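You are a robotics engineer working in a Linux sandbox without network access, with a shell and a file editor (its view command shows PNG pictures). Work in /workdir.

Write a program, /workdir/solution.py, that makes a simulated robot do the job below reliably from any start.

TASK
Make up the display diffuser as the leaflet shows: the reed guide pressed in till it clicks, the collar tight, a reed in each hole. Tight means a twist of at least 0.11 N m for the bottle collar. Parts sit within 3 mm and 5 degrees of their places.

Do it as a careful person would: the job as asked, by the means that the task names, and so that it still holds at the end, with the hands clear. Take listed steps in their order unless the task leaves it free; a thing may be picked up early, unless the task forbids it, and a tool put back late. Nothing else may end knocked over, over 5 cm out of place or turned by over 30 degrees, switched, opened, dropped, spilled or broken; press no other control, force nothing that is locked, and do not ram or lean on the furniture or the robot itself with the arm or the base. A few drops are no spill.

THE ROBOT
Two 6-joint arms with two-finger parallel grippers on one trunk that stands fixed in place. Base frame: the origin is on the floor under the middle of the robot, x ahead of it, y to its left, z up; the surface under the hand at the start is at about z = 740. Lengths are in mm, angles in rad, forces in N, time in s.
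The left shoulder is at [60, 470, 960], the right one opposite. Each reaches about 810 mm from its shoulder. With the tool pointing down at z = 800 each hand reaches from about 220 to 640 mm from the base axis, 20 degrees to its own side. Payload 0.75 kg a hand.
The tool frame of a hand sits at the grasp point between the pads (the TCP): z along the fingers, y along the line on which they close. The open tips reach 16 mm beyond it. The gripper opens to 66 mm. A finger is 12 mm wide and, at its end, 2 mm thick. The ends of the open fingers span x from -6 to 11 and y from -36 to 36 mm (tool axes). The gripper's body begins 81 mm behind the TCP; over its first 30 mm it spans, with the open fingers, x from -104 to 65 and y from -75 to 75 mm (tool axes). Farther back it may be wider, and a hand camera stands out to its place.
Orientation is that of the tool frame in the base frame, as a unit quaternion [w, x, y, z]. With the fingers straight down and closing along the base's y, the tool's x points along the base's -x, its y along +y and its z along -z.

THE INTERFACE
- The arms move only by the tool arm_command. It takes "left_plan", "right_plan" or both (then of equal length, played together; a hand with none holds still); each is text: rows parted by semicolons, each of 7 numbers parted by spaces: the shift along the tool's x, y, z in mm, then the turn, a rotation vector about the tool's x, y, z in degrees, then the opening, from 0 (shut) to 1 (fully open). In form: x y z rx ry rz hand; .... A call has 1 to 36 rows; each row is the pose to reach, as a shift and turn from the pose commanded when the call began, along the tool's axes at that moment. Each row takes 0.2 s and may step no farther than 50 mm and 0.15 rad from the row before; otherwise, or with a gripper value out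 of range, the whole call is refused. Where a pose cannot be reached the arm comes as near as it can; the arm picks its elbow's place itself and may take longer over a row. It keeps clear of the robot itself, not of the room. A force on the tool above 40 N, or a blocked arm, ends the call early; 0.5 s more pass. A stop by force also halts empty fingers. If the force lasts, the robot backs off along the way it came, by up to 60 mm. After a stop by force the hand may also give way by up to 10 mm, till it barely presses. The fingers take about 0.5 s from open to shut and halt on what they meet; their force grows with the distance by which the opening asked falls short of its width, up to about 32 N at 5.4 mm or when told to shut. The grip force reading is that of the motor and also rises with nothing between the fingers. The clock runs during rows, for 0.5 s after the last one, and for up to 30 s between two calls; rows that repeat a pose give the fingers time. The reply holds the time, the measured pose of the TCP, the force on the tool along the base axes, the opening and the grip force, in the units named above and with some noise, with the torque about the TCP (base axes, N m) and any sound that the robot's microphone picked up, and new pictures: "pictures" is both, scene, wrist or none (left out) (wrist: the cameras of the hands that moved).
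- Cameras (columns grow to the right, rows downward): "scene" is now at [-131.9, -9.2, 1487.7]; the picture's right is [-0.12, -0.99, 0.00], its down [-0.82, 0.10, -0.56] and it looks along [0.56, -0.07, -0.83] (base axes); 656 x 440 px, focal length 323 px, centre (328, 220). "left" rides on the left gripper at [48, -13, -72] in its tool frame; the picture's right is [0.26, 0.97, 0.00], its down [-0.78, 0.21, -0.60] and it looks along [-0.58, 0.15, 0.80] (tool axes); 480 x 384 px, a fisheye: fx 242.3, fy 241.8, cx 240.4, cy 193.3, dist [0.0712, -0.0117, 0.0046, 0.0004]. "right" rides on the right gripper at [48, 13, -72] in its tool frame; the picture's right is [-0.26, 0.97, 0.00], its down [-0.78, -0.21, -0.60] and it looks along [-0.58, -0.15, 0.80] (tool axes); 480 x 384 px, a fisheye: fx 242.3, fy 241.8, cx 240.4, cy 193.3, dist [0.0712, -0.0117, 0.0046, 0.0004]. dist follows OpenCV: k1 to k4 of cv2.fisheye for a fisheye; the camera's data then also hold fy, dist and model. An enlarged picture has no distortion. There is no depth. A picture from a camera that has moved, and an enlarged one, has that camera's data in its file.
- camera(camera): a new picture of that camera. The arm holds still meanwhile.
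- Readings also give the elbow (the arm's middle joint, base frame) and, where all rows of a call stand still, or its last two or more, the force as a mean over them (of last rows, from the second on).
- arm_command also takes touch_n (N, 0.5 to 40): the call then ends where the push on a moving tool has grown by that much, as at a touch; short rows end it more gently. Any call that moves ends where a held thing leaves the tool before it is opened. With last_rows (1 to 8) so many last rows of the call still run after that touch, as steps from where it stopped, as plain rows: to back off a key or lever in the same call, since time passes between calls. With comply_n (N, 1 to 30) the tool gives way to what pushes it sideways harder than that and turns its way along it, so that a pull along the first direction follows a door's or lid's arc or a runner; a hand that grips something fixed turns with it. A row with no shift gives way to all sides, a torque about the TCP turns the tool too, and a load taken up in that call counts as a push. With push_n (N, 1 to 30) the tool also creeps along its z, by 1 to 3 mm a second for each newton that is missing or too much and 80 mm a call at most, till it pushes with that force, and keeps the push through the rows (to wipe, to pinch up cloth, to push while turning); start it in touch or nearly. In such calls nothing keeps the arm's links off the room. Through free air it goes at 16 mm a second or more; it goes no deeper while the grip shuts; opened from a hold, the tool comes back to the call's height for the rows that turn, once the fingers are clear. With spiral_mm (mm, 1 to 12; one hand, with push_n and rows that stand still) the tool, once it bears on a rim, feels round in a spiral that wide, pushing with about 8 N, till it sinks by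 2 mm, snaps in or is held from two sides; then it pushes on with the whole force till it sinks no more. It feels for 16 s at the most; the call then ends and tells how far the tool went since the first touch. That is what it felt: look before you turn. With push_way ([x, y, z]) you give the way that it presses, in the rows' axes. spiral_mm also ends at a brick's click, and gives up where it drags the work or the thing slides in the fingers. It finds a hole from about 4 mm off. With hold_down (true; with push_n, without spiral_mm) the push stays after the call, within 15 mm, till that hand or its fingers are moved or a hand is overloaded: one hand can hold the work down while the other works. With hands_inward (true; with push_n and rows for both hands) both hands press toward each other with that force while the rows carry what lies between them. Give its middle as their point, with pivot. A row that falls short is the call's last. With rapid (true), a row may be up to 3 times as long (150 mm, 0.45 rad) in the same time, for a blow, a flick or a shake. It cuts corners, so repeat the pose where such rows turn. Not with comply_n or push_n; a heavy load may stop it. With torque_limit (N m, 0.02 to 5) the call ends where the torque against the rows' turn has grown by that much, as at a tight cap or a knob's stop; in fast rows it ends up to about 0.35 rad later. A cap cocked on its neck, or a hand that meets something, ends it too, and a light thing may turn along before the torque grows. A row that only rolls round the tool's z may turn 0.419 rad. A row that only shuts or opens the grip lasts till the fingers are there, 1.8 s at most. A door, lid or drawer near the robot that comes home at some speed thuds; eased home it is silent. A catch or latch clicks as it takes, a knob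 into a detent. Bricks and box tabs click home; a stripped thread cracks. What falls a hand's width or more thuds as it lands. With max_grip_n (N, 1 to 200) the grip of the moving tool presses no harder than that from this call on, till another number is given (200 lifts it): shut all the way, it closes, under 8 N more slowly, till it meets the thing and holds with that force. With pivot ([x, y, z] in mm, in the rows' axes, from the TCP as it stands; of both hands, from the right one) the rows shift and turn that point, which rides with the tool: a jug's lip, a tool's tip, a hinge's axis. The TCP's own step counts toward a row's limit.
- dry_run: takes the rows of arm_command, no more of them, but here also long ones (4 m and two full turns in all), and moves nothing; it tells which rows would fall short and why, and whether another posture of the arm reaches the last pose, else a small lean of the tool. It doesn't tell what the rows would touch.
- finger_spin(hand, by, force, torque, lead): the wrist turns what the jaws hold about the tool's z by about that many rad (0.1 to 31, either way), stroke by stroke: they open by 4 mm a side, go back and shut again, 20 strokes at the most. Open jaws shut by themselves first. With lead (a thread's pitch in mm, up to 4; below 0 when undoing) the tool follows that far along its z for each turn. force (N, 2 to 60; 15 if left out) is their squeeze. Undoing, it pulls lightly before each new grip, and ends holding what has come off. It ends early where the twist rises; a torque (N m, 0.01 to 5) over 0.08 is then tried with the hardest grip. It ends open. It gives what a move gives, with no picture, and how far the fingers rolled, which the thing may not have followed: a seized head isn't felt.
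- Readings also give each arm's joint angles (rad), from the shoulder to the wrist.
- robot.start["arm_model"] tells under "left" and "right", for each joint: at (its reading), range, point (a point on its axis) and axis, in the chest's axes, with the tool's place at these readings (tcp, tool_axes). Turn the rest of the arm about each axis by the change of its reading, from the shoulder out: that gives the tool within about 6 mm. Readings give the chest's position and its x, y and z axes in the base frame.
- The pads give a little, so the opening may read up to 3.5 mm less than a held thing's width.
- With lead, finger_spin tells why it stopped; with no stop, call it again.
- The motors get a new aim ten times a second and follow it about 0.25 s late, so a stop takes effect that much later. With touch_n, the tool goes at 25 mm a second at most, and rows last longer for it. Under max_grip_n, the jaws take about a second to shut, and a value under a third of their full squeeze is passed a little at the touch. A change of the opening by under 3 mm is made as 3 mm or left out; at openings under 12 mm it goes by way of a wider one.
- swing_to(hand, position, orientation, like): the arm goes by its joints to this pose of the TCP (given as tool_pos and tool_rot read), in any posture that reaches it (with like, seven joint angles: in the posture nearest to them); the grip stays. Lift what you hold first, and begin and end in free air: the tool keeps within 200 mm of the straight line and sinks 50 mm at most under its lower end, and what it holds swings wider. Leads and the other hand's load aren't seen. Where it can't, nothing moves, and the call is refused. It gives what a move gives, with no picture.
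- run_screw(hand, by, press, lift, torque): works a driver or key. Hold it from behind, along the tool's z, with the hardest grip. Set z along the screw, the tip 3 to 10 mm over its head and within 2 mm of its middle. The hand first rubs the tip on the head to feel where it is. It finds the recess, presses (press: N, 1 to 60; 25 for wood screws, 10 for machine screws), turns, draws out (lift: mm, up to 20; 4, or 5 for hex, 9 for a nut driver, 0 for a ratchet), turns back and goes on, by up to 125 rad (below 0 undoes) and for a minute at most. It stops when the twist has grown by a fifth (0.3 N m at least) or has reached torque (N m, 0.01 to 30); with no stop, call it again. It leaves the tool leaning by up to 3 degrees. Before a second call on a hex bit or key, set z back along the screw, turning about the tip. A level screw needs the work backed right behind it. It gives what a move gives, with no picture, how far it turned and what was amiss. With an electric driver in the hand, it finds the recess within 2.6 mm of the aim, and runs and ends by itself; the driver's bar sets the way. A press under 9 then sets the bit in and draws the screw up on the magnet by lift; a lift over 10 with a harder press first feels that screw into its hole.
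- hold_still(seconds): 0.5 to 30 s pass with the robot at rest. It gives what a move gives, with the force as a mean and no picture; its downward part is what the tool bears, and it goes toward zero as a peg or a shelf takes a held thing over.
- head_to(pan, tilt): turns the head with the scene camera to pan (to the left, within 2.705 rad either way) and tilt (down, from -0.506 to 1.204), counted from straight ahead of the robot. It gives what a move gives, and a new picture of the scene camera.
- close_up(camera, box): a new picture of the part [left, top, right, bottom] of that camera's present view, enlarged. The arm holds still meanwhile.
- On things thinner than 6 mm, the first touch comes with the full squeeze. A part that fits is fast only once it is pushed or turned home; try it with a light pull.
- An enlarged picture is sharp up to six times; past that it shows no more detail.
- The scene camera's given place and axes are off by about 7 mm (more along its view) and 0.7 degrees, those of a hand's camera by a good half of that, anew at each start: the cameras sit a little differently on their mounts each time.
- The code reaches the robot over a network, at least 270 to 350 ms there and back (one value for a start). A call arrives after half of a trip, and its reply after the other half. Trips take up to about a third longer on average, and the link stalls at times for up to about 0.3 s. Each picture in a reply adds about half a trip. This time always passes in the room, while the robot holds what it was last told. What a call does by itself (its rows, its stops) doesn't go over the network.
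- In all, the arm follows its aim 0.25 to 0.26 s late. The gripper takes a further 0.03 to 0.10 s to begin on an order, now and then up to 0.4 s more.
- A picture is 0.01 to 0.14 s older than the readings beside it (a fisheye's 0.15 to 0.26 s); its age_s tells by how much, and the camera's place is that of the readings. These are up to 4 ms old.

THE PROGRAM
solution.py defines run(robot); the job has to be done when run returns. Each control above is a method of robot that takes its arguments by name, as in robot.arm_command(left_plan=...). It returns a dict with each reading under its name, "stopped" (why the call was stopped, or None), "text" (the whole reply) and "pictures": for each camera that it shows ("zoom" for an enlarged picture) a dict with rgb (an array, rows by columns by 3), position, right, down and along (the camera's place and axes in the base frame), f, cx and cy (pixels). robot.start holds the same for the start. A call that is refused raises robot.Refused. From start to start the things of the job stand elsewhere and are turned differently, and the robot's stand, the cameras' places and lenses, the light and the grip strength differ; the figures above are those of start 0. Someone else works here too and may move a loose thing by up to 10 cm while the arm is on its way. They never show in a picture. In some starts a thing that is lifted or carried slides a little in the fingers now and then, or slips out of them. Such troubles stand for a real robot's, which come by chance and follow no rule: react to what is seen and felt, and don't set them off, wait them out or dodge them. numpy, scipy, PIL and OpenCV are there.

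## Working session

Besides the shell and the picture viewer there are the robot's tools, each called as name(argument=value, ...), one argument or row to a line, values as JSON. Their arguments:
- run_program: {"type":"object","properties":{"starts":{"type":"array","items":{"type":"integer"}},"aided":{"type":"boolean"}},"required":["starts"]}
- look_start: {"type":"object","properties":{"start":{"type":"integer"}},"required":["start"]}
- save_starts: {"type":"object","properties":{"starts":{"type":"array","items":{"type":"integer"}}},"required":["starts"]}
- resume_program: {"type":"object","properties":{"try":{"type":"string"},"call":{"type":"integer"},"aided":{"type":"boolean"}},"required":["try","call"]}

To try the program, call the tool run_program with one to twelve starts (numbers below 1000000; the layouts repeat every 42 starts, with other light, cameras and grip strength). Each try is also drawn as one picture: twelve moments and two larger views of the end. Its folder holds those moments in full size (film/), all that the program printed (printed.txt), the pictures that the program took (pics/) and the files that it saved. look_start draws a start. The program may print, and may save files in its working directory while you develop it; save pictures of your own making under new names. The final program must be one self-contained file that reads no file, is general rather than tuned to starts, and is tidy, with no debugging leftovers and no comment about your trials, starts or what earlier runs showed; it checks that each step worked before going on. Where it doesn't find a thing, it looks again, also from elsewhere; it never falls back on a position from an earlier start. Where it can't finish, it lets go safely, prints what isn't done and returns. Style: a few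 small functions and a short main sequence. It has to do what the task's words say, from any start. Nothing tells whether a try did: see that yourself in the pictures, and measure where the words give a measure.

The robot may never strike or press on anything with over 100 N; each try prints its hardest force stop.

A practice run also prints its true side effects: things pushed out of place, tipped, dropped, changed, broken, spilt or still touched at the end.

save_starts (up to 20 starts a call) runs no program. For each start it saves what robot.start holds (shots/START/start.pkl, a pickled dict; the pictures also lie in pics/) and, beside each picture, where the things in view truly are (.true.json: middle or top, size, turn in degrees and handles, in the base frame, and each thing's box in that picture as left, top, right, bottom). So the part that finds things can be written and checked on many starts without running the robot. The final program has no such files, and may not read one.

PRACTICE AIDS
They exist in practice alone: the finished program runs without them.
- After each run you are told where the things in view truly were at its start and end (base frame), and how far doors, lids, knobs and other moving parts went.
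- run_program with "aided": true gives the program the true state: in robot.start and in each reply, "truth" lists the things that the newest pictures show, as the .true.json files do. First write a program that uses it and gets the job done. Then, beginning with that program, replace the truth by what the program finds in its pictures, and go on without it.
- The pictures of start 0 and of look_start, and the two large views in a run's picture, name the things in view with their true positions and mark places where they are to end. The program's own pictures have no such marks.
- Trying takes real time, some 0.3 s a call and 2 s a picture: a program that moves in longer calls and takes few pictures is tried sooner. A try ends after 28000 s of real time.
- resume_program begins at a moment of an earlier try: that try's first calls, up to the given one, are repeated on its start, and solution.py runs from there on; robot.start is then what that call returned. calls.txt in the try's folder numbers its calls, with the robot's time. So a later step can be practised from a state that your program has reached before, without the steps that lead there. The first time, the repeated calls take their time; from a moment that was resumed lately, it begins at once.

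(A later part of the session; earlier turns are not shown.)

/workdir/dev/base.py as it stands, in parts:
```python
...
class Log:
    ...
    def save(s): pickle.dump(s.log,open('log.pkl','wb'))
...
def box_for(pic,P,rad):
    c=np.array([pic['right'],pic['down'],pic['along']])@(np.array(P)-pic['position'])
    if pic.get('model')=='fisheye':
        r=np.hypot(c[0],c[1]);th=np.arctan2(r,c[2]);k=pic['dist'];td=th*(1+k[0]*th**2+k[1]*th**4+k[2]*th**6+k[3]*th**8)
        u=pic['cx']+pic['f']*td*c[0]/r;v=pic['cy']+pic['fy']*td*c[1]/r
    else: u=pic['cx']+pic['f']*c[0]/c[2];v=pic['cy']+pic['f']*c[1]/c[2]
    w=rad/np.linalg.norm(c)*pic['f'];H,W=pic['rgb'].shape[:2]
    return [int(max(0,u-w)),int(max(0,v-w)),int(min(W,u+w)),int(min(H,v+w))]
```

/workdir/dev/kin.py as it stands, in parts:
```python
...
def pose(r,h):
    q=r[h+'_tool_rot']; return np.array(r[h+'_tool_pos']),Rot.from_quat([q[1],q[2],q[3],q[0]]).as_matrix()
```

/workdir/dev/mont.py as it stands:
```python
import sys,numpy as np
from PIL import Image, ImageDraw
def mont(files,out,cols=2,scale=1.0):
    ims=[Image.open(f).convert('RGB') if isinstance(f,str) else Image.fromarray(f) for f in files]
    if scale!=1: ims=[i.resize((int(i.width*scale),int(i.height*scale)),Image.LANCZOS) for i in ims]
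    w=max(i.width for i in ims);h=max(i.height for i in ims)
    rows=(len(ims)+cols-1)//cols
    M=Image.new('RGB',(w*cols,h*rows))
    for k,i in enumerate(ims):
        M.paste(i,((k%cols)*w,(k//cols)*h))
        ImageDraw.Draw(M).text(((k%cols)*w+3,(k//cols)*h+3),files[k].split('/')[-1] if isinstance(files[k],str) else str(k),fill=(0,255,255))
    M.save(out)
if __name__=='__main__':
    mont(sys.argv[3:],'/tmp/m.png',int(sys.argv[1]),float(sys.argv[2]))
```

View /tmp/m.png

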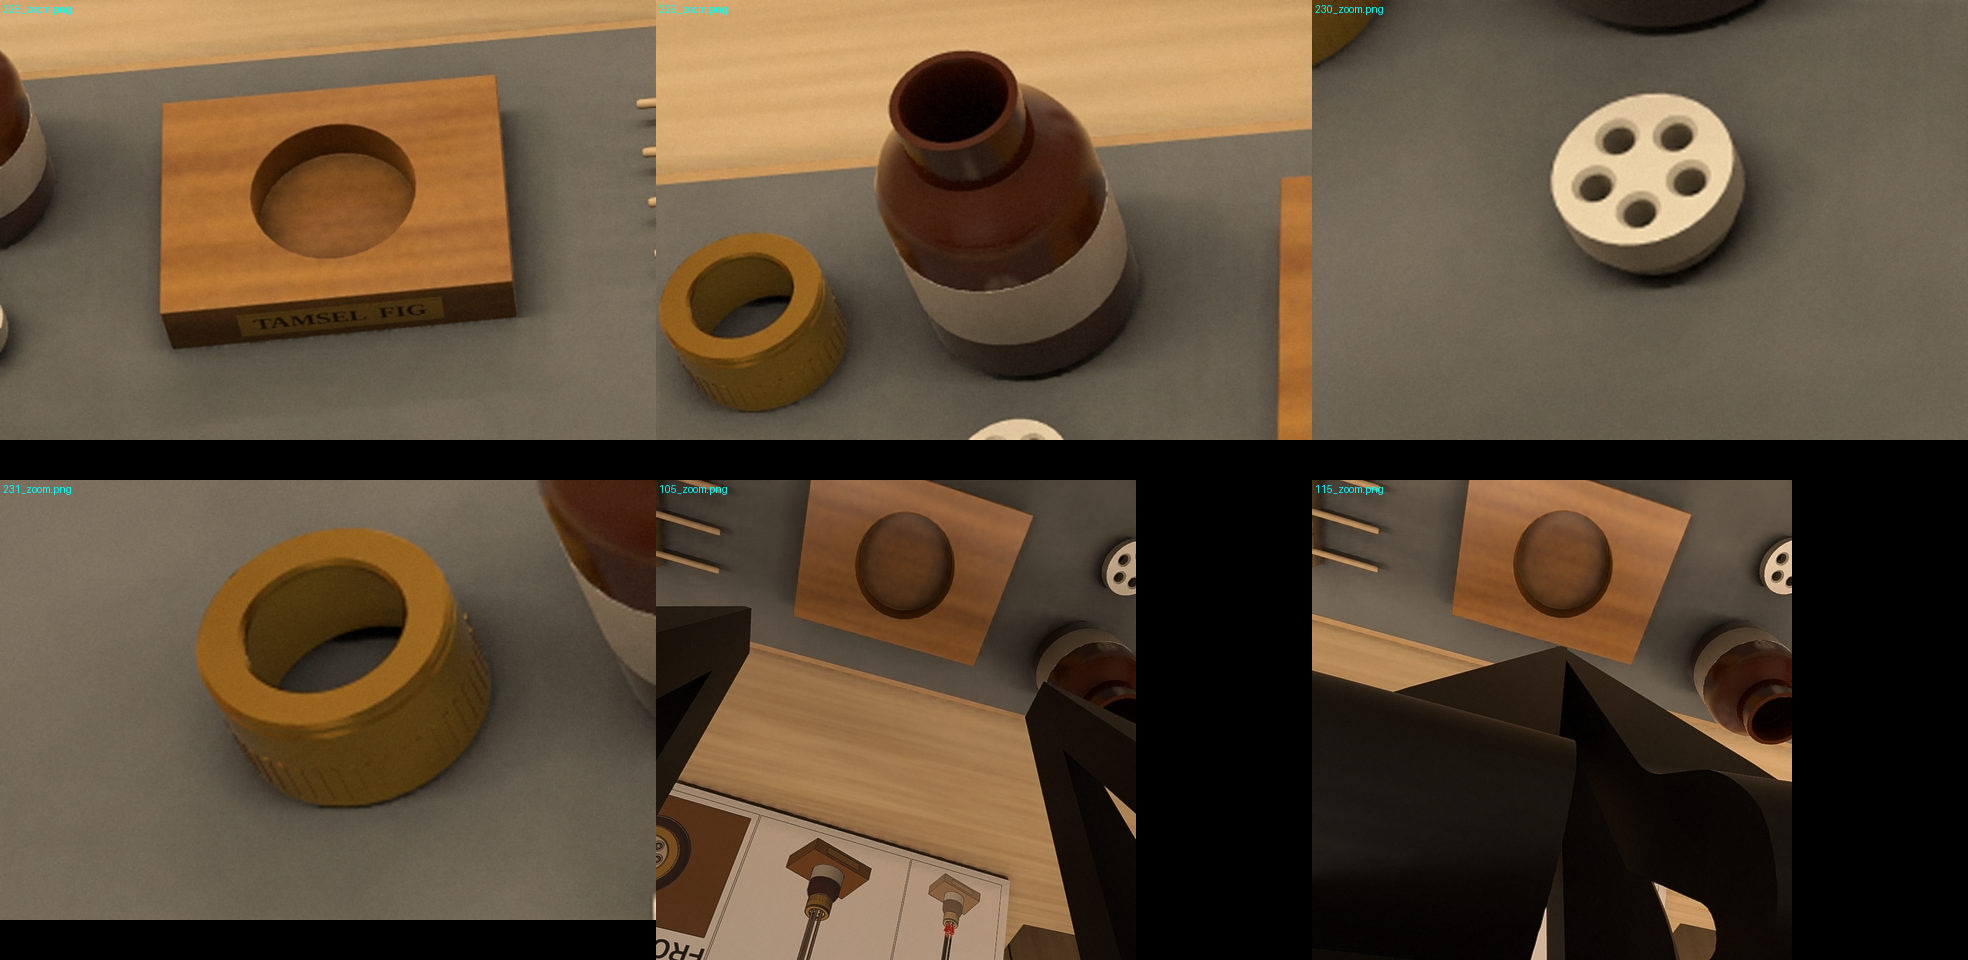

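```bash
cd /workdir/runs/004_start0/pics; python3 /workdir/dev/mont.py 3 1 005_left.png 008_left.png 030_left.png 041_left.png 059_left.png 066_left.png 074_left.png 107_left.png 111_left.png
```

```text
(no output)
```

View /tmp/m.png

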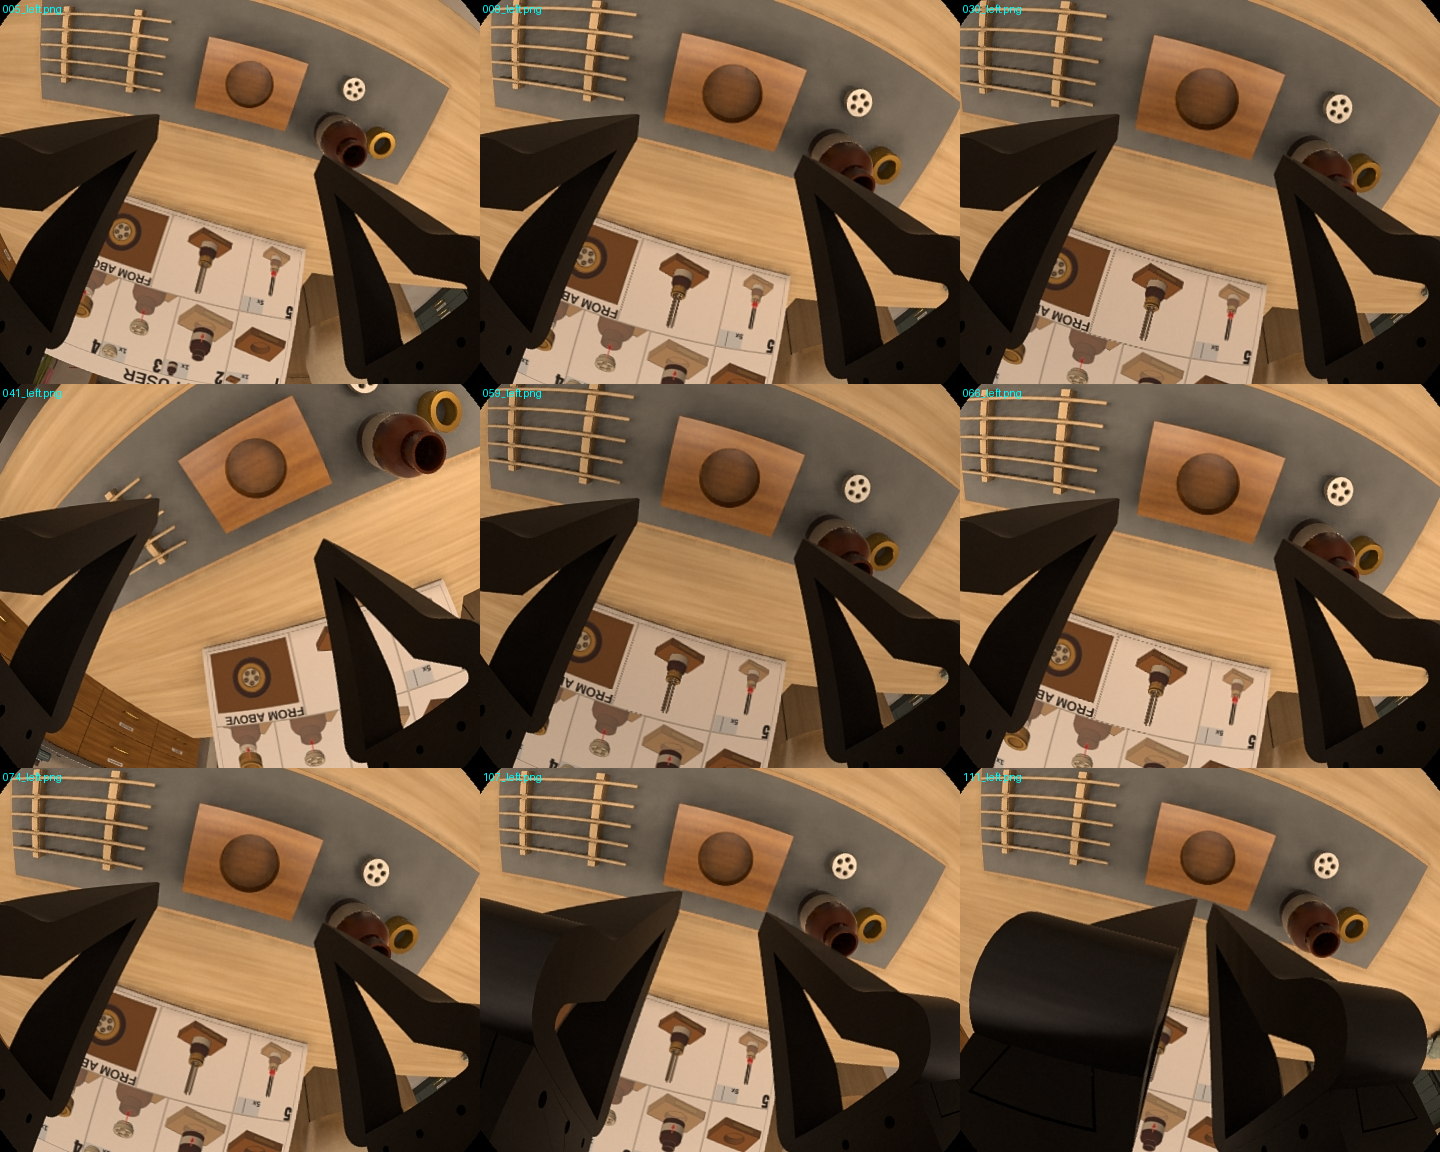

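```bash
cd /workdir/dev; cat > vis.py <<'EOF'
import numpy as np, cv2, pickle
from scipy.spatial.transform import Rotation as Rot
from scipy import ndimage as ndi
from PIL import Image
np.set_printoptions(precision=2, suppress=True, linewidth=200)
def rot(v): return Rot.from_rotvec(v).as_matrix()
def rvec(R): return Rot.from_matrix(R).as_rotvec()
class Cam:
    def __init__(s,pic):
        s.p=np.array(pic['position'],float); s.R=Rot.from_matrix(np.array([pic['right'],pic['down'],pic['along']]).T).as_matrix()
        s.f=np.array([pic['f'],pic.get('fy',pic['f'])]); s.c=np.array([pic['cx'],pic['cy']])-0.5; s.k=pic.get('dist') if pic.get('model')=='fisheye' else None
        s.rgb=pic['rgb']; s.img=cv2.GaussianBlur(np.sqrt(s.rgb.astype(np.float32)+4),(0,0),0.7)
    def moved(s,x):
        import copy; o=copy.copy(s); o.p=s.p+x[:3]; o.R=rot(x[3:6])@s.R; return o
    def proj(s,P):
        c=(P-s.p)@s.R
        if s.k is None: return c[...,:2]/np.maximum(c[...,2:],1e-3)*s.f+s.c
        r=np.hypot(c[...,0],c[...,1])+1e-9; t=np.arctan2(r,c[...,2]); t2=t*t; k=s.k
        return c[...,:2]*(t*(1+t2*(k[0]+t2*(k[1]+t2*(k[2]+t2*k[3]))))/r)[...,None]*s.f+s.c
    def ray(s,uv):
        m=(np.asarray(uv,float)-s.c)/s.f
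        if s.k is None: d=np.concatenate([m,np.ones_like(m[...,:1])],-1)
        else:
            r=np.linalg.norm(m,axis=-1)+1e-9; t=r.copy(); k=s.k
            for _ in range(8): t2=t*t; t=r/(1+t2*(k[0]+t2*(k[1]+t2*(k[2]+t2*k[3]))))
            d=np.concatenate([m*(np.sin(t)/r)[...,None],np.cos(t)[...,None]],-1)
        d=d@s.R.T; return d/np.linalg.norm(d,axis=-1,keepdims=True)
    def onz(s,uv,z):
        d=s.ray(uv); return s.p+d*((z-s.p[2])/d[...,2])[...,None]
    def at(s,uv,img=None):
        img=s.img if img is None else img
        sh=uv.shape[:-1]; m=uv.reshape(-1,2).astype(np.float32)
        out=np.stack([ndi.map_coordinates(img[...,i],[m[:,1],m[:,0]],order=1,mode='nearest') for i in range(3)],-1)
        return out.reshape(*sh,3)
    def inside(s,uv,m=2):
        H,W=s.rgb.shape[:2]; return (uv[...,0]>m)&(uv[...,1]>m)&(uv[...,0]<W-1-m)&(uv[...,1]<H-1-m)
def seg(a,b,step=6):
    a=np.array(a,float);b=np.array(b,float);n=max(2,int(np.linalg.norm(b-a)/step)); t=(np.arange(n)+.5)/n
    return a+t[:,None]*(b-a),np.tile((b-a)/np.linalg.norm(b-a),(n,1))
def rect(c,hx,hy,z,step=6):
    q=[(c[0]+i*hx,c[1]+j*hy,z) for i,j in((-1,-1),(1,-1),(1,1),(-1,1))]
    return cat([seg(q[i],q[(i+1)%4],step) for i in range(4)])
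def circle(c,r,n=36,ax=(0,0,1)):
    ax=np.array(ax,float);ax/=np.linalg.norm(ax);u=np.cross(ax,[0.3,0.9,0.1]);u/=np.linalg.norm(u);v=np.cross(ax,u)
    a=np.arange(n)*2*np.pi/n;C,S=np.cos(a)[:,None],np.sin(a)[:,None]
    return np.array(c)+r*(C*u+S*v),-S*u+C*v
def cat(L): return np.vstack([l[0] for l in L]),np.vstack([l[1] for l in L])
def normals(cam,P,T):
    uv=cam.proj(P); t=cam.proj(P+0.1*T)-uv; t/=np.linalg.norm(t,axis=1)[:,None]+1e-12
    return uv,np.stack([-t[:,1],t[:,0]],1)
def edges(cam,uv,n,r):
    s=np.arange(-r-1,r+1.01,0.5); t=np.stack([n[:,1],-n[:,0]],1)
    pr=sum(cam.at(uv[:,None]+s[None,:,None]*n[:,None]+k*t[:,None]) for k in(-1,0,1))/3
    g=np.linalg.norm(pr[:,2:]-pr[:,:-2],axis=2); s=s[1:-1]
    peak=(g[:,1:-1]>=g[:,2:])&(g[:,1:-1]>=g[:,:-2])
    sc=np.minimum(g[:,1:-1],1.0+0.1*g[:,1:-1])*peak*np.exp(-0.5*(s[1:-1]/r)**2)
    i=sc.argmax(1)+1; k=np.arange(len(i)); a,b,c=g[k,i-1],g[k,i],g[k,i+1]
    off=s[i]+0.25*(a-c)/np.minimum(a-2*b+c,-1e-6)
    return off,np.where((sc.max(1)>0)&cam.inside(uv),b,0)
def fit(model,x0,scale,radii=(8,5,3,2),prior=None,gmin=0.25):
    """model(x)-> list of (cam,P,T)"""
    x=np.array(x0,float); scale=np.array(scale,float)
    for r in radii:
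        obs=[]
        for cam,P,T in model(x):
            uv,n=normals(cam,P,T); off,g=edges(cam,uv,n,r); obs.append((uv+off[:,None]*n,n,g>gmin))
        def res(x): return np.concatenate([np.sum((cam.proj(P)-e)*n,1)[ok] for (cam,P,T),(e,n,ok) in zip(model(x),obs)])
        for it in range(4):
            e=res(x); Jm=np.stack([(res(x+1e-3*d)-e)/1e-3 for d in np.diag(scale)],1)
            w=1/(1+(e/(r/ (3 if it<2 else 5)))**2)**2
            H=Jm.T@(w[:,None]*Jm)*4+np.eye(len(x)); 
            x=x-scale*np.linalg.solve(H,4*Jm.T@(w*e)+(x-x0)/scale)
    e=res(x); good=np.abs(e)<1
    return x,good.sum(),np.sqrt(np.mean(e[good]**2)),np.sqrt(np.diag(np.linalg.inv(H)))*scale
def draw(cam,P,out=None,z=2,col=(0,255,0),im=None):
    if im is None: im=cv2.resize(cam.rgb,None,fx=z,fy=z,interpolation=cv2.INTER_CUBIC)
    for u in cam.proj(P):
        if np.abs(u).max()<5000: cv2.circle(im,tuple(np.int32(((u+.5)*z-.5)*16)),14,col,-1,cv2.LINE_AA,4)
    if out: Image.fromarray(im).save(out)
    return im
def loadlog(n): return pickle.load(open(f'/workdir/runs/{n}/log.pkl','rb'))
EOF
cat > a2.py <<'EOF'
from vis import *
for run,B in (('004_start0',np.array([380,50.])),('004_start11',np.array([330,-50.]))):
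    log=loadlog(run); Pc=B+[10,20]
    pics=[(kw,r['pictures']) for n,kw,r in log if kw.get('camera')=='scene']
    cams=[Cam(list(p.values())[0]) for kw,p in pics]
    def M(x):
        return cat([rect(B,x[6],x[7],749),rect(Pc,45,60,773,3),circle([*Pc,773],x[8],60)])
    x0=np.r_[np.zeros(6),92,307,29]
    x=fit(lambda x:[(cams[0].moved(x),*M(x))],x0,[5,5,7,.012,.012,.012,.1,.1,.1],radii=(6,4,3,2))[0]
    x,n,e,sd=fit(lambda y:[(c.moved(y),*M(y)) for c in cams],x,[5,5,7,.012,.012,.012,3,3,3],radii=(8,5,3,2))
    print(x[:3],np.degrees(x[3:6]),x[6:],n,e,sd)
    from mont import mont
    mont([draw(c.moved(x),M(x)[0],z=1) for c in cams[:2]+cams[5:]],'/tmp/m.png',2)
    pickle.dump([c.moved(x) for c in cams],open(f'/tmp/sc_{run}.pkl','wb'))
EOF
python3 a2.py
```

```text
Traceback (most recent call last):
  File "/workdir/dev/a2.py", line 10, in <module>
    x,n,e,sd=fit(lambda y:[(c.moved(y),*M(y)) for c in cams],x,[5,5,7,.012,.012,.012,3,3,3],radii=(8,5,3,2))
             ~~~^^^^^^^^^^^^^^^^^^^^^^^^^^^^^^^^^^^^^^^^^^^^^^^^^^^^^^^^^^^^^^^^^^^^^^^^^^^^^^^^^^^^^^^^^^^^
  File "/workdir/dev/vis.py", line 69, in fit
    e=res(x); Jm=np.stack([(res(x+1e-3*d)-e)/1e-3 for d in np.diag(scale)],1)
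  File "/workdir/dev/vis.py", line 67, in res
    def res(x): return np.concatenate([np.sum((cam.proj(P)-e)*n,1)[ok] for (cam,P,T),(e,n,ok) in zip(model(x),obs)])
                                               ~~~~~~~~~~~^~
ValueError: operands could not be broadcast together with shapes (462,2) (464,2) 
```

View /tmp/m.png

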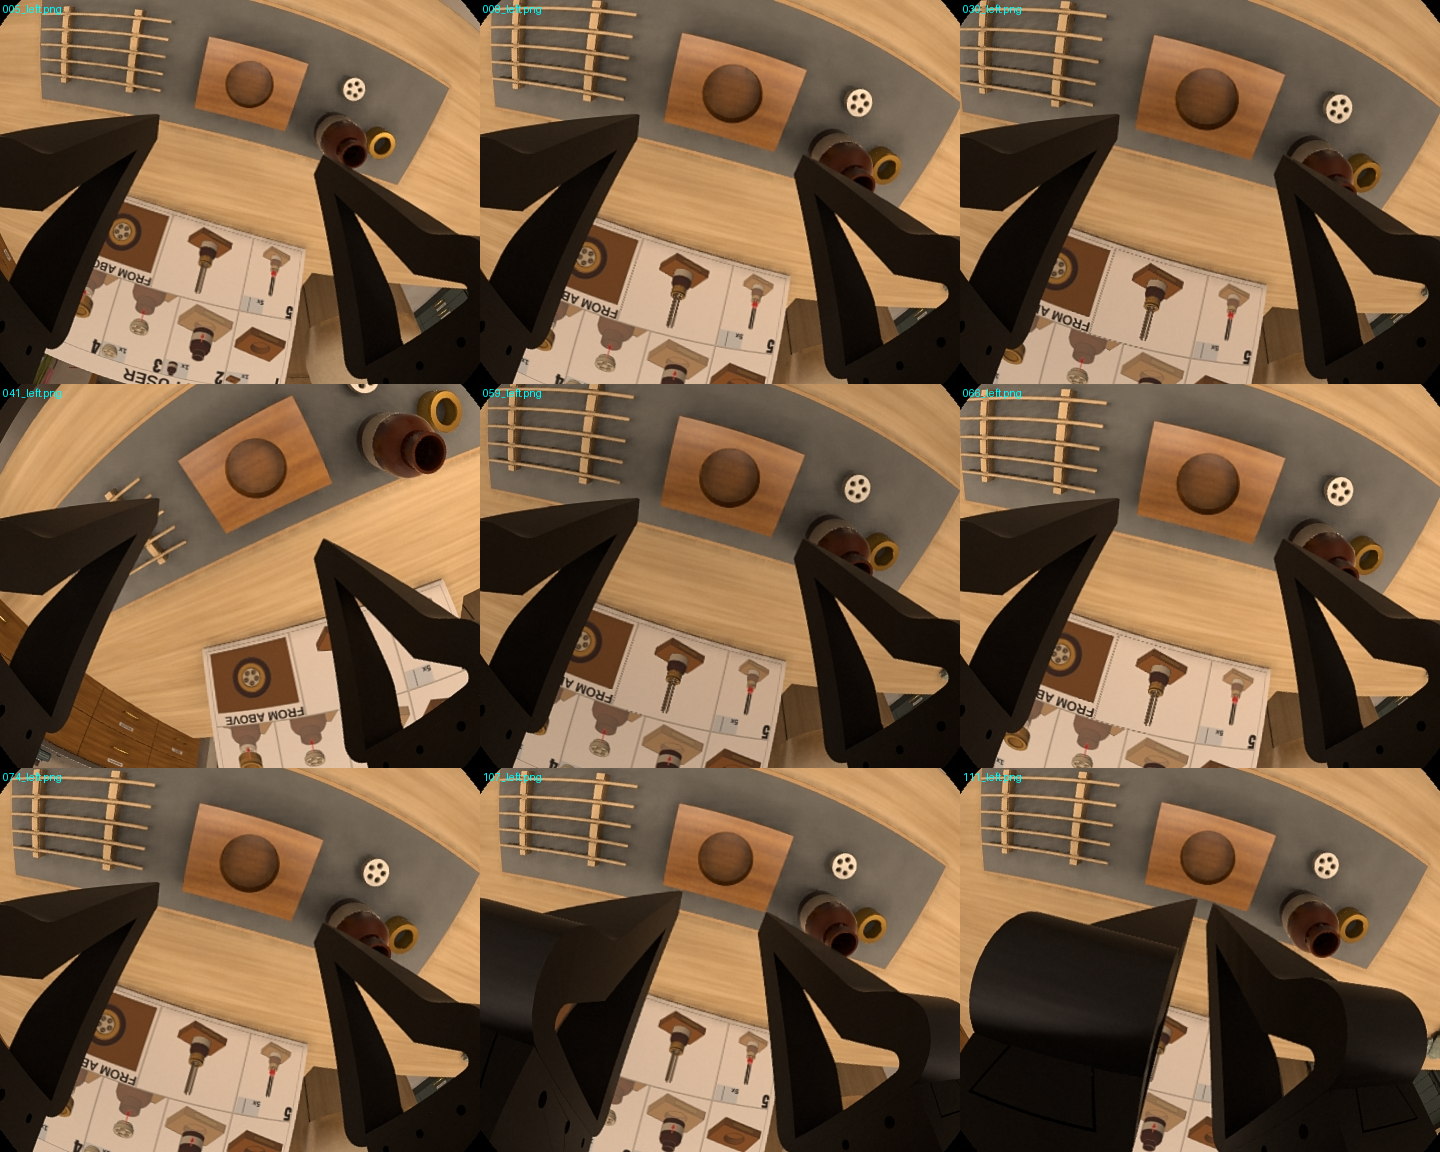

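```bash
cd /workdir/dev; python3 - <<'EOF'
s=open('vis.py').read()
s=s.replace("def seg(a,b,step=6):\n    a=np.array(a,float);b=np.array(b,float);n=max(2,int(np.linalg.norm(b-a)/step));","def seg(a,b,n):\n    a=np.array(a,float);b=np.array(b,float);")
s=s.replace("def rect(c,hx,hy,z,step=6):","def rect(c,hx,hy,z,nx,ny):").replace("q[(i+1)%4],step)","q[(i+1)%4],(nx,ny)[i%2])")
open('vis.py','w').write(s)
s=open('a2.py').read()
s=s.replace("rect(B,x[6],x[7],749),rect(Pc,45,60,773,3)","rect(B,x[6],x[7],749,30,100),rect(Pc,45,60,773,30,40)")
open('a2.py','w').write(s)
EOF
python3 a2.py
```

```text
[6.44 2.95 5.6 ] [-0.35  0.79  0.41] [ 90.2  305.47  28.83] 883 0.23787630810942187 [0.49 0.65 0.54 0.   0.   0.   0.06 0.14 0.03]
[-2.13 -5.74 10.71] [-0.44 -0.13  1.32] [ 90.23 305.73  28.93] 275 0.47283808433026076 [3.08 0.84 2.05 0.   0.   0.   0.3  0.28 0.13]
```

View /tmp/m.png

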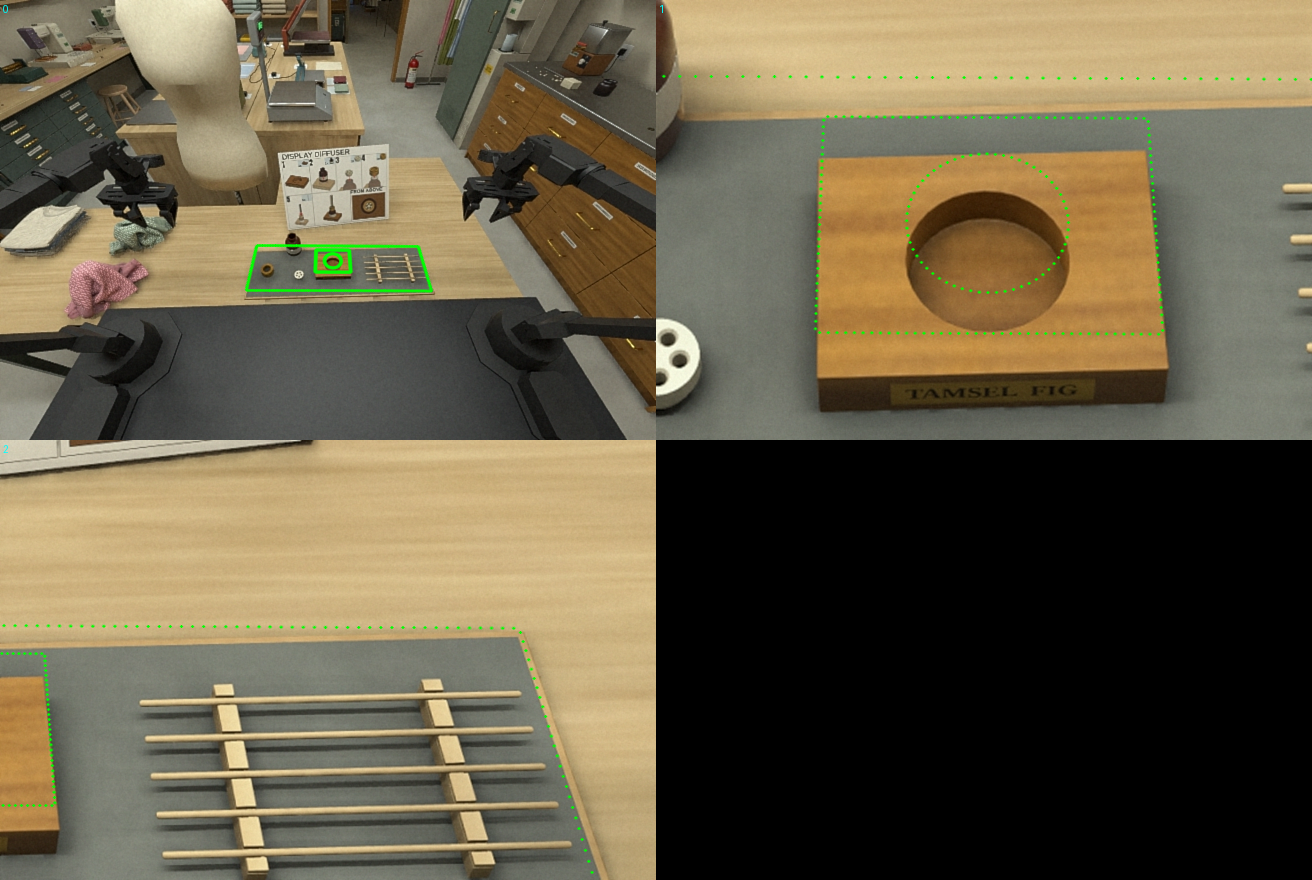

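```bash
cd /workdir/dev; cat >> vis.py <<'EOF'
def board_model(B,eye):
    Pc=np.array(B[:2])+[10,20]
    L=[rect(B,90,305,749,24,80)]; sg=[-np.ones(208)]
    q=np.array([(Pc[0]+i*45,Pc[1]+j*60,773) for i,j in((-1,-1),(1,-1),(1,1),(-1,1))])
    for i in range(4):
        a,b=q[i],q[(i+1)%4]; out=np.cross(b-a,[0,0,1]); dz=np.array([0,0,24. if out@(eye-a)>0 else 0])
        L.append(seg(a-dz,b-dz,24)); sg.append(np.ones(24))
    return (*cat(L),np.concatenate(sg))
def warm(rgb):
    a=cv2.GaussianBlur(rgb.astype(np.float32),(0,0),1.0); return (a[...,0]-a[...,2])/(a[...,0]+a[...,2]+40)
def coarse(cam,B,span=30,rolls=(-6,-3,0,3,6),d=3):
    P,T,sg=board_model(B,cam.p); W=warm(cam.rgb); W[cam.rgb.max(2)<45]=np.nan
    W=np.pad(W,200,constant_values=np.nan); best=None
    f=cam.f[0]; st=2.0/f
    g=np.arange(-span,span+1,2)/f
    for ro in rolls:
      for a in g:
        Rs=Rot.from_rotvec(np.stack([np.full_like(g,a),g,np.full_like(g,np.radians(ro))],1)@cam.R.T).as_matrix()
        inw=np.cross([0,0,1],T)*sg[:,None]
        Q=np.einsum('kji,nj->kni',Rs,P-cam.p)+cam.p; Q2=np.einsum('kji,nj->kni',Rs,P+inw-cam.p)+cam.p
        u=cam.proj(Q); n=cam.proj(Q2)-u; n/=np.linalg.norm(n,axis=-1,keepdims=True)+1e-9
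        def at(u):
            u=np.clip(np.round(u).astype(int)+200,0,np.array(W.shape[::-1])-1); return W[u[...,1],u[...,0]]
        sc=np.nansum(np.clip(at(u+d*n)-at(u-d*n),-0.15,0.15),1); k=sc.argmax()
        if best is None or sc[k]>best[0]: best=(sc[k],rvec(Rs[k]))
    return best
def locate(cam,B):
    sc,rv=coarse(cam,B); Pc=np.array(B[:2])+[10,20]
    P,T,_=board_model(B,cam.p+0); P,T=cat([(P,T),circle([*Pc,773],28.8,48)])
    x=np.r_[0,0,0,rv]
    for radii in ((5,4),(3,2,2)):
        c=cam.moved(x); u=c.proj(P); ok=c.inside(u)&(c.at(u,ndi.minimum_filter(cam.rgb.max(2),7)[...,None].repeat(3,2))[:,0]>40)
        x,n,e,sd=fit(lambda y:[(cam.moved(y),P[ok],T[ok])],x,[8,8,8,.05,.05,.05],radii=radii)
    return x,n,e,sd,P[ok]
EOF
cat > a3.py <<'EOF'
from vis import *
from kin import *
from mont import mont
out={}
for run,B in (('004_start0',np.array([380,50.])),('004_start11',np.array([330,-50.]))):
    log=loadlog(run); ims=[]
    for n,kw,r in log:
        if n=='camera' and kw['camera']!='scene':
            h=kw['camera']; cam=Cam(r['pictures'][h]); x,n,e,sd,P=locate(cam,B); c=cam.moved(x)
            p,R=pose(r,h); pt=c.p+rot(x[3:])@(p-cam.p)
            q=np.array(r[h+'_joint angles'])[J]
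            print(run[4:],h[0],'q',q,'dTCP',pt-p,'rot',np.degrees(x[3:]),'tool',np.degrees(R.T@x[3:]),n,'%.2f'%e)
            out.setdefault((run,h),[]).append((q,p,R,cam.p,cam.R,c.p,c.R,n,e,r[h+'_contact_force']))
            ims.append(draw(c,P,z=1))
pickle.dump(out,open('/tmp/pnp.pkl','wb'))
mont(ims[::7],'/tmp/m.png',3)
EOF
time python3 a3.py | grep -v "start0 r"
```

```text
start0 l q [ 0.88  0.61  0.87 -0.    1.67  0.88] dTCP [ 0.3   0.89 -0.58] rot [-3.27  2.44 -0.57] tool [3.28 2.43 0.57] 292 0.16
start0 l q [0.88 0.61 1.09 0.   1.44 0.88] dTCP [ 1.28 -0.04 -0.24] rot [-3.27  2.53  0.16] tool [ 3.27  2.53 -0.2 ] 259 0.19
start0 l q [0.79 0.79 0.78 0.01 1.58 0.8 ] dTCP [ 1.17  1.15 -0.6 ] rot [-3.49  2.26 -0.23] tool [3.48 2.28 0.27] 232 0.19
start0 l q [0.88 0.64 1.09 0.   1.44 0.87] dTCP [1.31 0.2  0.04] rot [-3.35  2.58  0.22] tool [ 3.37  2.56 -0.15] 238 0.16
start0 l q [ 0.81  0.45  1.37 -0.    1.32  0.81] dTCP [ 1.36 -0.02 -0.33] rot [-3.41  2.16  0.52] tool [ 3.39  2.18 -0.54] 233 0.18
start0 l q [ 0.88  0.59  1.11 -0.    1.43  0.87] dTCP [ 0.74  0.07 -0.1 ] rot [-3.27  2.46  0.15] tool [ 3.28  2.45 -0.2 ] 261 0.18
start0 l q [ 0.95  0.89  0.59 -0.    1.66  0.94] dTCP [ 0.74  1.62 -0.52] rot [-3.13  2.84 -0.48] tool [3.15 2.82 0.49] 213 0.18
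start0 l q [0.88 0.63 1.09 0.01 1.44 0.89] dTCP [1.26 0.25 0.09] rot [-3.39  2.59  0.21] tool [ 3.37  2.62 -0.14] 238 0.15
start0 l q [0.88 0.63 1.19 0.   1.29 0.89] dTCP [1.89 0.12 0.09] rot [-3.29  2.57  0.49] tool [ 3.26  2.59 -0.6 ] 201 0.15
start0 l q [0.88 0.63 1.12 0.   1.42 0.88] dTCP [ 0.6   0.32 -0.25] rot [-3.43  2.54  0.3 ] tool [ 3.43  2.54 -0.15] 231 0.18
start0 l q [ 0.88  0.61  1.08 -0.    1.44  0.1 ] dTCP [ 0.03 -4.83  0.7 ] rot [-2.86  2.11  0.25] tool [ 3.52 -0.53 -0.25] 244 0.15
start0 l q [ 0.88  0.61  1.09  0.    1.43 -0.69] dTCP [-3.92 -8.26  0.79] rot [-2.83  1.57  0.26] tool [ 1.55 -2.83 -0.28] 249 0.19
start0 l q [0.88 0.61 1.09 0.   1.44 0.08] dTCP [-0.15 -5.14  0.53] rot [-2.88  2.06  0.27] tool [ 3.48 -0.62 -0.29] 243 0.17
start0 l q [0.88 0.61 1.11 0.   1.42 0.89] dTCP [ 1.3   0.14 -0.11] rot [-3.29  2.54  0.21] tool [ 3.28  2.55 -0.22] 256 0.18
start0 l q [0.88 0.61 1.1  0.   1.44 1.66] dTCP [-2.88  4.17 -0.12] rot [-3.75  2.32  0.17] tool [ 1.02  4.29 -0.14] 241 0.20
start0 l q [ 0.88  0.61  1.09 -0.    1.43  0.89] dTCP [ 1.19  0.28 -0.24] rot [-3.26  2.52  0.16] tool [ 3.22  2.57 -0.19] 257 0.16
start0 l q [0.79 0.85 0.69 0.25 1.83 0.82] dTCP [-0.73  0.44 -0.41] rot [-3.85  1.98 -0.08] tool [3.61 1.97 1.36] 293 0.19
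start0 l q [0.88 0.64 1.09 0.01 1.44 0.86] dTCP [ 1.3  -0.09  0.17] rot [-3.34  2.57  0.24] tool [ 3.37  2.55 -0.16] 243 0.19
start0 l q [ 1.1   0.39  1.54 -0.46  1.05  1.3 ] dTCP [ 0.16  3.08 -0.9 ] rot [-2.15  3.15  0.71] tool [ 1.63  3.16 -1.56] 236 0.17
start0 l q [0.88 0.59 1.11 0.   1.42 0.88] dTCP [ 0.72  0.13 -0.18] rot [-3.27  2.46  0.17] tool [ 3.26  2.46 -0.22] 260 0.21
start0 l q [0.88 0.61 1.09 0.   1.44 2.44] dTCP [-7.91  4.36  0.15] rot [-4.03  1.91  0.29] tool [-1.87  4.05 -0.3 ] 259 0.19
start0 l q [0.88 0.62 1.09 0.01 1.44 3.06] dTCP [-10.93   2.48   0.79] rot [-4.07  1.53  0.36] tool [-3.59  2.46 -0.32] 251 0.18
start0 l q [0.87 0.61 1.13 0.01 1.39 3.06] dTCP [-10.77   2.08   0.57] rot [-4.06  1.43  0.5 ] tool [-3.5   2.5  -0.52] 248 0.18
start0 l q [0.87 0.56 1.23 0.01 1.28 3.06] dTCP [-10.24   2.04   0.53] rot [-4.01  1.35  0.62] tool [-3.38  2.47 -0.85] 250 0.19
start0 l q [ 1.04  0.39  1.4  -0.    1.35  1.06] dTCP [-1.52 -0.78 -0.15] rot [-2.9   2.7   0.42] tool [ 2.85  2.75 -0.44] 278 0.14
start0 l q [0.61 0.62 1.01 0.01 1.51 0.6 ] dTCP [  4.28 -11.2   -4.54] rot [-2.02  2.    0.07] tool [ 2.03  1.99 -0.08] 107 0.22
start0 l q [0.78 1.03 0.27 0.01 1.85 0.76] dTCP [ 0.81  2.81 -1.19] rot [-3.44  2.27 -0.77] tool [3.46 2.21 0.83] 198 0.27
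start0 l q [ 0.88  0.58  1.06 -0.01  1.5   0.89] dTCP [ 0.77  0.18 -0.35] rot [-3.28  2.52 -0.03] tool [3.27 2.54 0.01] 272 0.21
start0 l q [ 0.88  0.58  1.06 -0.01  1.5   0.89] dTCP [ 0.71  0.3  -0.08] rot [-3.29  2.45 -0.04] tool [3.28 2.47 0.01] 272 0.20
start0 l q [ 0.88  0.58  1.06 -0.01  1.49  0.89] dTCP [ 0.45 -0.05 -0.19] rot [-3.27  2.46 -0.03] tool [ 3.26  2.47 -0.02] 275 0.20
start0 l q [ 0.88  0.58  1.06 -0.01  1.5   0.89] dTCP [ 0.7   0.41 -0.35] rot [-3.27  2.47 -0.04] tool [3.26 2.48 0.01] 277 0.20
start11 l q [1.04 0.93 0.27 0.   1.94 1.04] dTCP [ 7.57  3.61 -9.19] rot [ 1.47 -1.69  0.81] tool [-1.48 -1.68 -0.82] 273 0.14
start11 l q [1.06 0.95 0.52 0.   1.7  1.06] dTCP [ 8.73  1.93 -8.3 ] rot [ 1.48 -1.74  0.07] tool [-1.47 -1.74 -0.12] 247 0.17
start11 l q [1.04 1.07 0.22 0.   1.84 1.04] dTCP [ 6.88  3.97 -8.48] rot [ 1.39 -1.73  0.46] tool [-1.39 -1.74 -0.44] 242 0.18
start11 l q [1.05 0.95 0.51 0.01 1.7  1.05] dTCP [ 8.02  2.38 -7.68] rot [ 1.41 -1.86  0.04] tool [-1.41 -1.85 -0.08] 247 0.20
start11 l q [1.01 0.62 1.08 0.   1.44 1.01] dTCP [ 9.05  2.66 -8.15] rot [ 1.51 -1.76 -0.6 ] tool [-1.51 -1.77  0.59] 235 0.21
start11 l q [1.06 0.89 0.55 0.   1.68 1.05] dTCP [ 9.1   1.76 -7.8 ] rot [ 1.45 -1.71  0.12] tool [-1.46 -1.71 -0.08] 257 0.16
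start11 l q [1.06 1.04 0.27 0.   1.82 1.06] dTCP [ 7.7   3.53 -8.53] rot [ 1.42 -1.64  0.53] tool [-1.42 -1.65 -0.5 ] 257 0.17
start11 l q [ 1.06  0.95  0.52 -0.    1.69  1.06] dTCP [ 8.69  2.12 -7.79] rot [ 1.44 -1.75  0.04] tool [-1.44 -1.74 -0.08] 243 0.16
start11 l q [1.06 0.91 0.72 0.   1.51 1.06] dTCP [ 8.5   1.5  -7.82] rot [ 1.44 -1.76 -0.43] tool [-1.43 -1.76  0.43] 194 0.17
start11 l q [1.06 0.9  0.55 0.   1.69 1.06] dTCP [ 8.9   2.15 -7.71] rot [ 1.38 -1.76  0.08] tool [-1.38 -1.77 -0.06] 258 0.16
start11 l q [1.06 0.92 0.51 0.   1.7  0.28] dTCP [ 6.87 -1.74 -7.94] rot [ 1.27 -2.16  0.23] tool [-2.42 -0.65 -0.2 ] 240 0.14
start11 l q [ 1.06  0.94  0.5   0.    1.71 -0.51] dTCP [ 3.07 -4.41 -8.27] rot [ 1.29 -2.15  0.25] tool [-2.15  1.3  -0.25] 261 0.18
start11 l q [1.06 0.94 0.52 0.   1.69 0.26] dTCP [ 6.77 -2.15 -7.86] rot [ 1.31 -2.13  0.15] tool [-2.44 -0.54 -0.18] 238 0.15
start11 l q [ 1.06  0.93  0.52 -0.    1.7   1.06] dTCP [ 8.8   2.14 -7.79] rot [ 1.44 -1.74  0.09] tool [-1.44 -1.74 -0.11] 252 0.16
start11 l q [1.06 0.93 0.53 0.   1.69 1.84] dTCP [ 6.25  5.59 -8.23] rot [ 1.5  -1.77  0.13] tool [ 0.19 -2.31 -0.14] 223 0.17
start11 l q [1.06 0.93 0.52 0.   1.7  1.07] dTCP [ 8.78  1.98 -7.94] rot [ 1.44 -1.75  0.1 ] tool [-1.41 -1.77 -0.12] 253 0.16
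start11 l q [1.03 1.04 0.27 0.1  1.87 1.06] dTCP [ 5.89  3.84 -9.63] rot [ 1.46 -1.78  0.47] tool [-1.4  -1.8  -0.59] 243 0.18
start11 l q [1.05 0.95 0.53 0.01 1.69 1.06] dTCP [ 8.04  2.24 -7.75] rot [ 1.41 -1.84  0.  ] tool [-1.39 -1.85 -0.05] 245 0.19
start11 l q [ 1.27  0.64  1.1  -0.44  1.28  1.37] dTCP [12.38 -0.26 -0.81] rot [ 0.71 -2.05 -0.51] tool [-0.44 -2.05  0.77] 207 0.16
start11 l q [1.06 0.88 0.56 0.   1.67 1.06] dTCP [ 8.68  1.88 -7.64] rot [ 1.39 -1.79  0.08] tool [-1.38 -1.8  -0.03] 260 0.16
start11 l q [1.06 0.94 0.5  0.01 1.7  2.62] dTCP [ 1.99  6.64 -8.24] rot [ 1.34 -1.68  0.31] tool [ 1.66 -1.37 -0.31] 252 0.17
start11 l q [1.06 0.95 0.51 0.   1.7  3.06] dTCP [-0.21  6.17 -7.93] rot [ 1.24 -1.69  0.3 ] tool [ 2.05 -0.43 -0.34] 240 0.16
start11 l q [1.06 0.93 0.56 0.   1.66 3.06] dTCP [-0.17  6.   -8.  ] rot [ 1.23 -1.69  0.24] tool [ 2.04 -0.42 -0.26] 241 0.16
start11 l q [1.06 0.89 0.63 0.   1.61 3.06] dTCP [-0.13  5.83 -8.26] rot [ 1.23 -1.72  0.12] tool [ 2.08 -0.41 -0.1 ] 245 0.17
start11 l q [1.21 0.66 0.94 0.   1.54 1.23] dTCP [ 9.2   2.1  -7.95] rot [ 1.14 -2.13 -0.26] tool [-1.09 -2.15  0.27] 263 0.20
start11 l q [0.82 0.75 0.75 0.01 1.62 0.81] dTCP [  9.14 -12.67 -10.74] rot [ 4.7  -1.4   0.17] tool [-4.71 -1.37 -0.14] 88 0.11
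start11 l q [0.87 0.99 0.33 0.01 1.82 0.86] dTCP [  6.32   2.48 -10.02] rot [ 1.92 -1.74  0.52] tool [-1.95 -1.72 -0.5 ] 111 0.12
start11 l q [ 1.06  1.    0.3  -0.    1.84  1.06] dTCP [ 8.02  3.37 -8.17] rot [ 1.34 -1.65  0.53] tool [-1.35 -1.65 -0.52] 263 0.15
start11 l q [ 1.06  0.99  0.34 -0.    1.81  1.06] dTCP [ 8.32  2.84 -8.15] rot [ 1.41 -1.67  0.43] tool [-1.4  -1.67 -0.45] 258 0.19
start11 l q [ 1.06  0.99  0.35 -0.01  1.81  1.06] dTCP [ 8.32  2.89 -8.09] rot [ 1.41 -1.69  0.43] tool [-1.41 -1.69 -0.45] 259 0.17
start11 l q [ 1.06  0.99  0.34 -0.01  1.81  1.06] dTCP [ 8.22  2.81 -8.02] rot [ 1.41 -1.72  0.44] tool [-1.4  -1.72 -0.46] 257 0.16
start11 r q [ 1.    0.64  0.83 -0.01  1.69  1.  ] dTCP [-9.72  6.37  9.28] rot [ 2.92  0.67 -3.22] tool [-2.92  0.71  3.21] 305 0.26
start11 r q [ 1.    0.63  1.06 -0.01  1.44  1.  ] dTCP [-7.81  6.64  9.05] rot [ 2.98  1.14 -3.7 ] tool [-2.94  1.14  3.72] 268 0.32
start11 r q [0.92 0.79 0.78 0.01 1.58 0.92] dTCP [-8.12 -3.31  9.54] rot [ 2.75  0.43 -3.48] tool [-2.76  0.46  3.46] 124 0.08
start11 r q [1.   0.65 1.07 0.   1.44 0.99] dTCP [-7.86  6.74  9.39] rot [ 2.87  1.09 -3.75] tool [-2.91  1.11  3.72] 246 0.23
start11 r q [0.94 0.44 1.39 0.   1.32 0.94] dTCP [-7.78  6.73  8.66] rot [ 2.9   0.82 -3.97] tool [-2.91  0.82  3.97] 238 0.22
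start11 r q [1.   0.6  1.09 0.   1.44 0.99] dTCP [-7.94  6.47  9.47] rot [ 2.96  1.09 -3.69] tool [-2.95  1.05  3.72] 267 0.28
start11 r q [ 1.06  0.95  0.48 -0.01  1.71  1.06] dTCP [-8.46  6.14  9.95] rot [ 2.95  1.24 -3.2 ] tool [-2.93  1.25  3.22] 218 0.29
start11 r q [1.01 0.64 1.08 0.   1.43 1.01] dTCP [-8.03  6.68  9.29] rot [ 2.93  1.06 -3.79] tool [-2.95  1.1   3.76] 241 0.20
start11 r q [1.   0.64 1.17 0.   1.31 1.  ] dTCP [-10.35   5.87   5.09] rot [ 3.62  0.63 -4.05] tool [-3.58  0.54  4.1 ] 118 0.28
start11 r q [ 1.    0.64  1.1  -0.    1.43  1.  ] dTCP [-8.22  6.59  9.1 ] rot [ 2.87  0.99 -3.82] tool [-2.92  1.08  3.75] 240 0.21
start11 r q [1.   0.63 1.07 0.01 1.45 0.22] dTCP [-7.98  2.71  9.03] rot [ 2.88  0.61 -3.71] tool [-2.51 -1.6   3.69] 242 0.18
start11 r q [ 1.    0.63  1.07  0.    1.44 -0.57] dTCP [-5.08  0.58  8.89] rot [ 3.1   0.35 -3.68] tool [-0.35 -3.1   3.68] 234 0.20
start11 r q [1.   0.62 1.07 0.   1.45 0.21] dTCP [-7.96  2.69  9.34] rot [ 2.94  0.62 -3.68] tool [-2.49 -1.67  3.69] 243 0.17
start11 r q [1.   0.62 1.07 0.   1.44 1.  ] dTCP [-7.83  6.41  9.42] rot [ 2.96  1.15 -3.71] tool [-2.94  1.12  3.74] 262 0.28
start11 r q [ 1.    0.62  1.07 -0.    1.45  1.79] dTCP [-8.56  7.84 -3.4 ] rot [ 2.18 -0.86 -4.02] tool [-2.12  0.95  4.03] 143 0.36
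start11 r q [1.   0.62 1.07 0.01 1.45 1.01] dTCP [-7.83  6.23  9.35] rot [ 2.94  1.11 -3.72] tool [-2.95  1.12  3.71] 252 0.23
start11 r q [0.91 0.81 0.76 0.27 1.77 0.93] dTCP [-4.68  6.42 10.88] rot [ 1.98  0.88 -3.71] tool [-3.1   0.84  2.85] 297 0.22
start11 r q [1.   0.65 1.05 0.01 1.45 0.99] dTCP [-8.28  6.74  9.5 ] rot [ 2.88  0.88 -3.74] tool [-2.94  0.94  3.68] 263 0.21
start11 r q [ 1.24  0.44  1.45 -0.46  1.13  1.41] dTCP [-10.86   4.09   0.72] rot [ 4.42  1.83 -2.54] tool [-2.91  1.8   4.2 ] 178 0.29
start11 r q [1.01 0.6  1.08 0.   1.45 1.  ] dTCP [-8.27  6.38  9.23] rot [ 2.96  1.08 -3.7 ] tool [-2.94  1.05  3.72] 254 0.21
start11 r q [1.   0.63 1.07 0.   1.44 2.57] dTCP [-2.56  9.24  9.7 ] rot [ 3.72  1.24 -3.65] tool [1.19 3.73 3.65] 268 0.15
start11 r q [1.   0.63 1.06 0.01 1.45 3.05] dTCP [-0.76  8.16  9.45] rot [ 3.89  0.94 -3.7 ] tool [2.65 3.03 3.68] 262 0.16
start11 r q [1.   0.63 1.08 0.01 1.42 3.05] dTCP [-0.71  8.07  9.79] rot [ 3.9   0.93 -3.76] tool [2.62 3.03 3.76] 260 0.17
start11 r q [0.99 0.61 1.13 0.01 1.37 3.05] dTCP [-0.65  8.01  9.76] rot [ 3.92  0.95 -3.8 ] tool [2.59 3.04 3.85] 262 0.17
start11 r q [ 1.18  0.44  1.32 -0.    1.38  1.2 ] dTCP [-8.84  7.44  9.51] rot [ 2.88  1.53 -4.07] tool [-2.83  1.58  4.08] 248 0.35
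start11 r q [0.73 0.55 1.11 0.01 1.47 0.73] dTCP [-10.94 -18.01  12.14] rot [ 3.06 -0.89 -3.54] tool [-3.05 -0.95  3.53] 87 0.12
start11 r q [0.9  1.03 0.28 0.01 1.85 0.89] dTCP [-8.33 -1.6   9.45] rot [ 2.6   0.36 -3.17] tool [-2.63  0.34  3.15] 114 0.15
start11 r q [ 1.    0.62  1.03 -0.    1.51  1.  ] dTCP [-8.45  6.43  9.27] rot [ 2.92  0.97 -3.62] tool [-2.95  1.01  3.58] 263 0.25
start11 r q [ 1.    0.62  1.03 -0.    1.51  1.  ] dTCP [-8.26  6.57  9.33] rot [ 2.9   0.97 -3.61] tool [-2.92  1.    3.59] 269 0.24
start11 r q [ 1.    0.62  1.02 -0.01  1.51  1.  ] dTCP [-8.4   6.33  9.25] rot [ 2.9   0.97 -3.59] tool [-2.91  1.    3.57] 280 0.28
start11 r q [ 1.    0.61  1.02 -0.01  1.5   1.  ] dTCP [-8.78  6.66  9.7 ] rot [ 2.94  0.87 -3.59] tool [-2.92  0.88  3.6 ] 288 0.31
real	0m42.930s
user	0m42.941s
sys	0m0.182s
```

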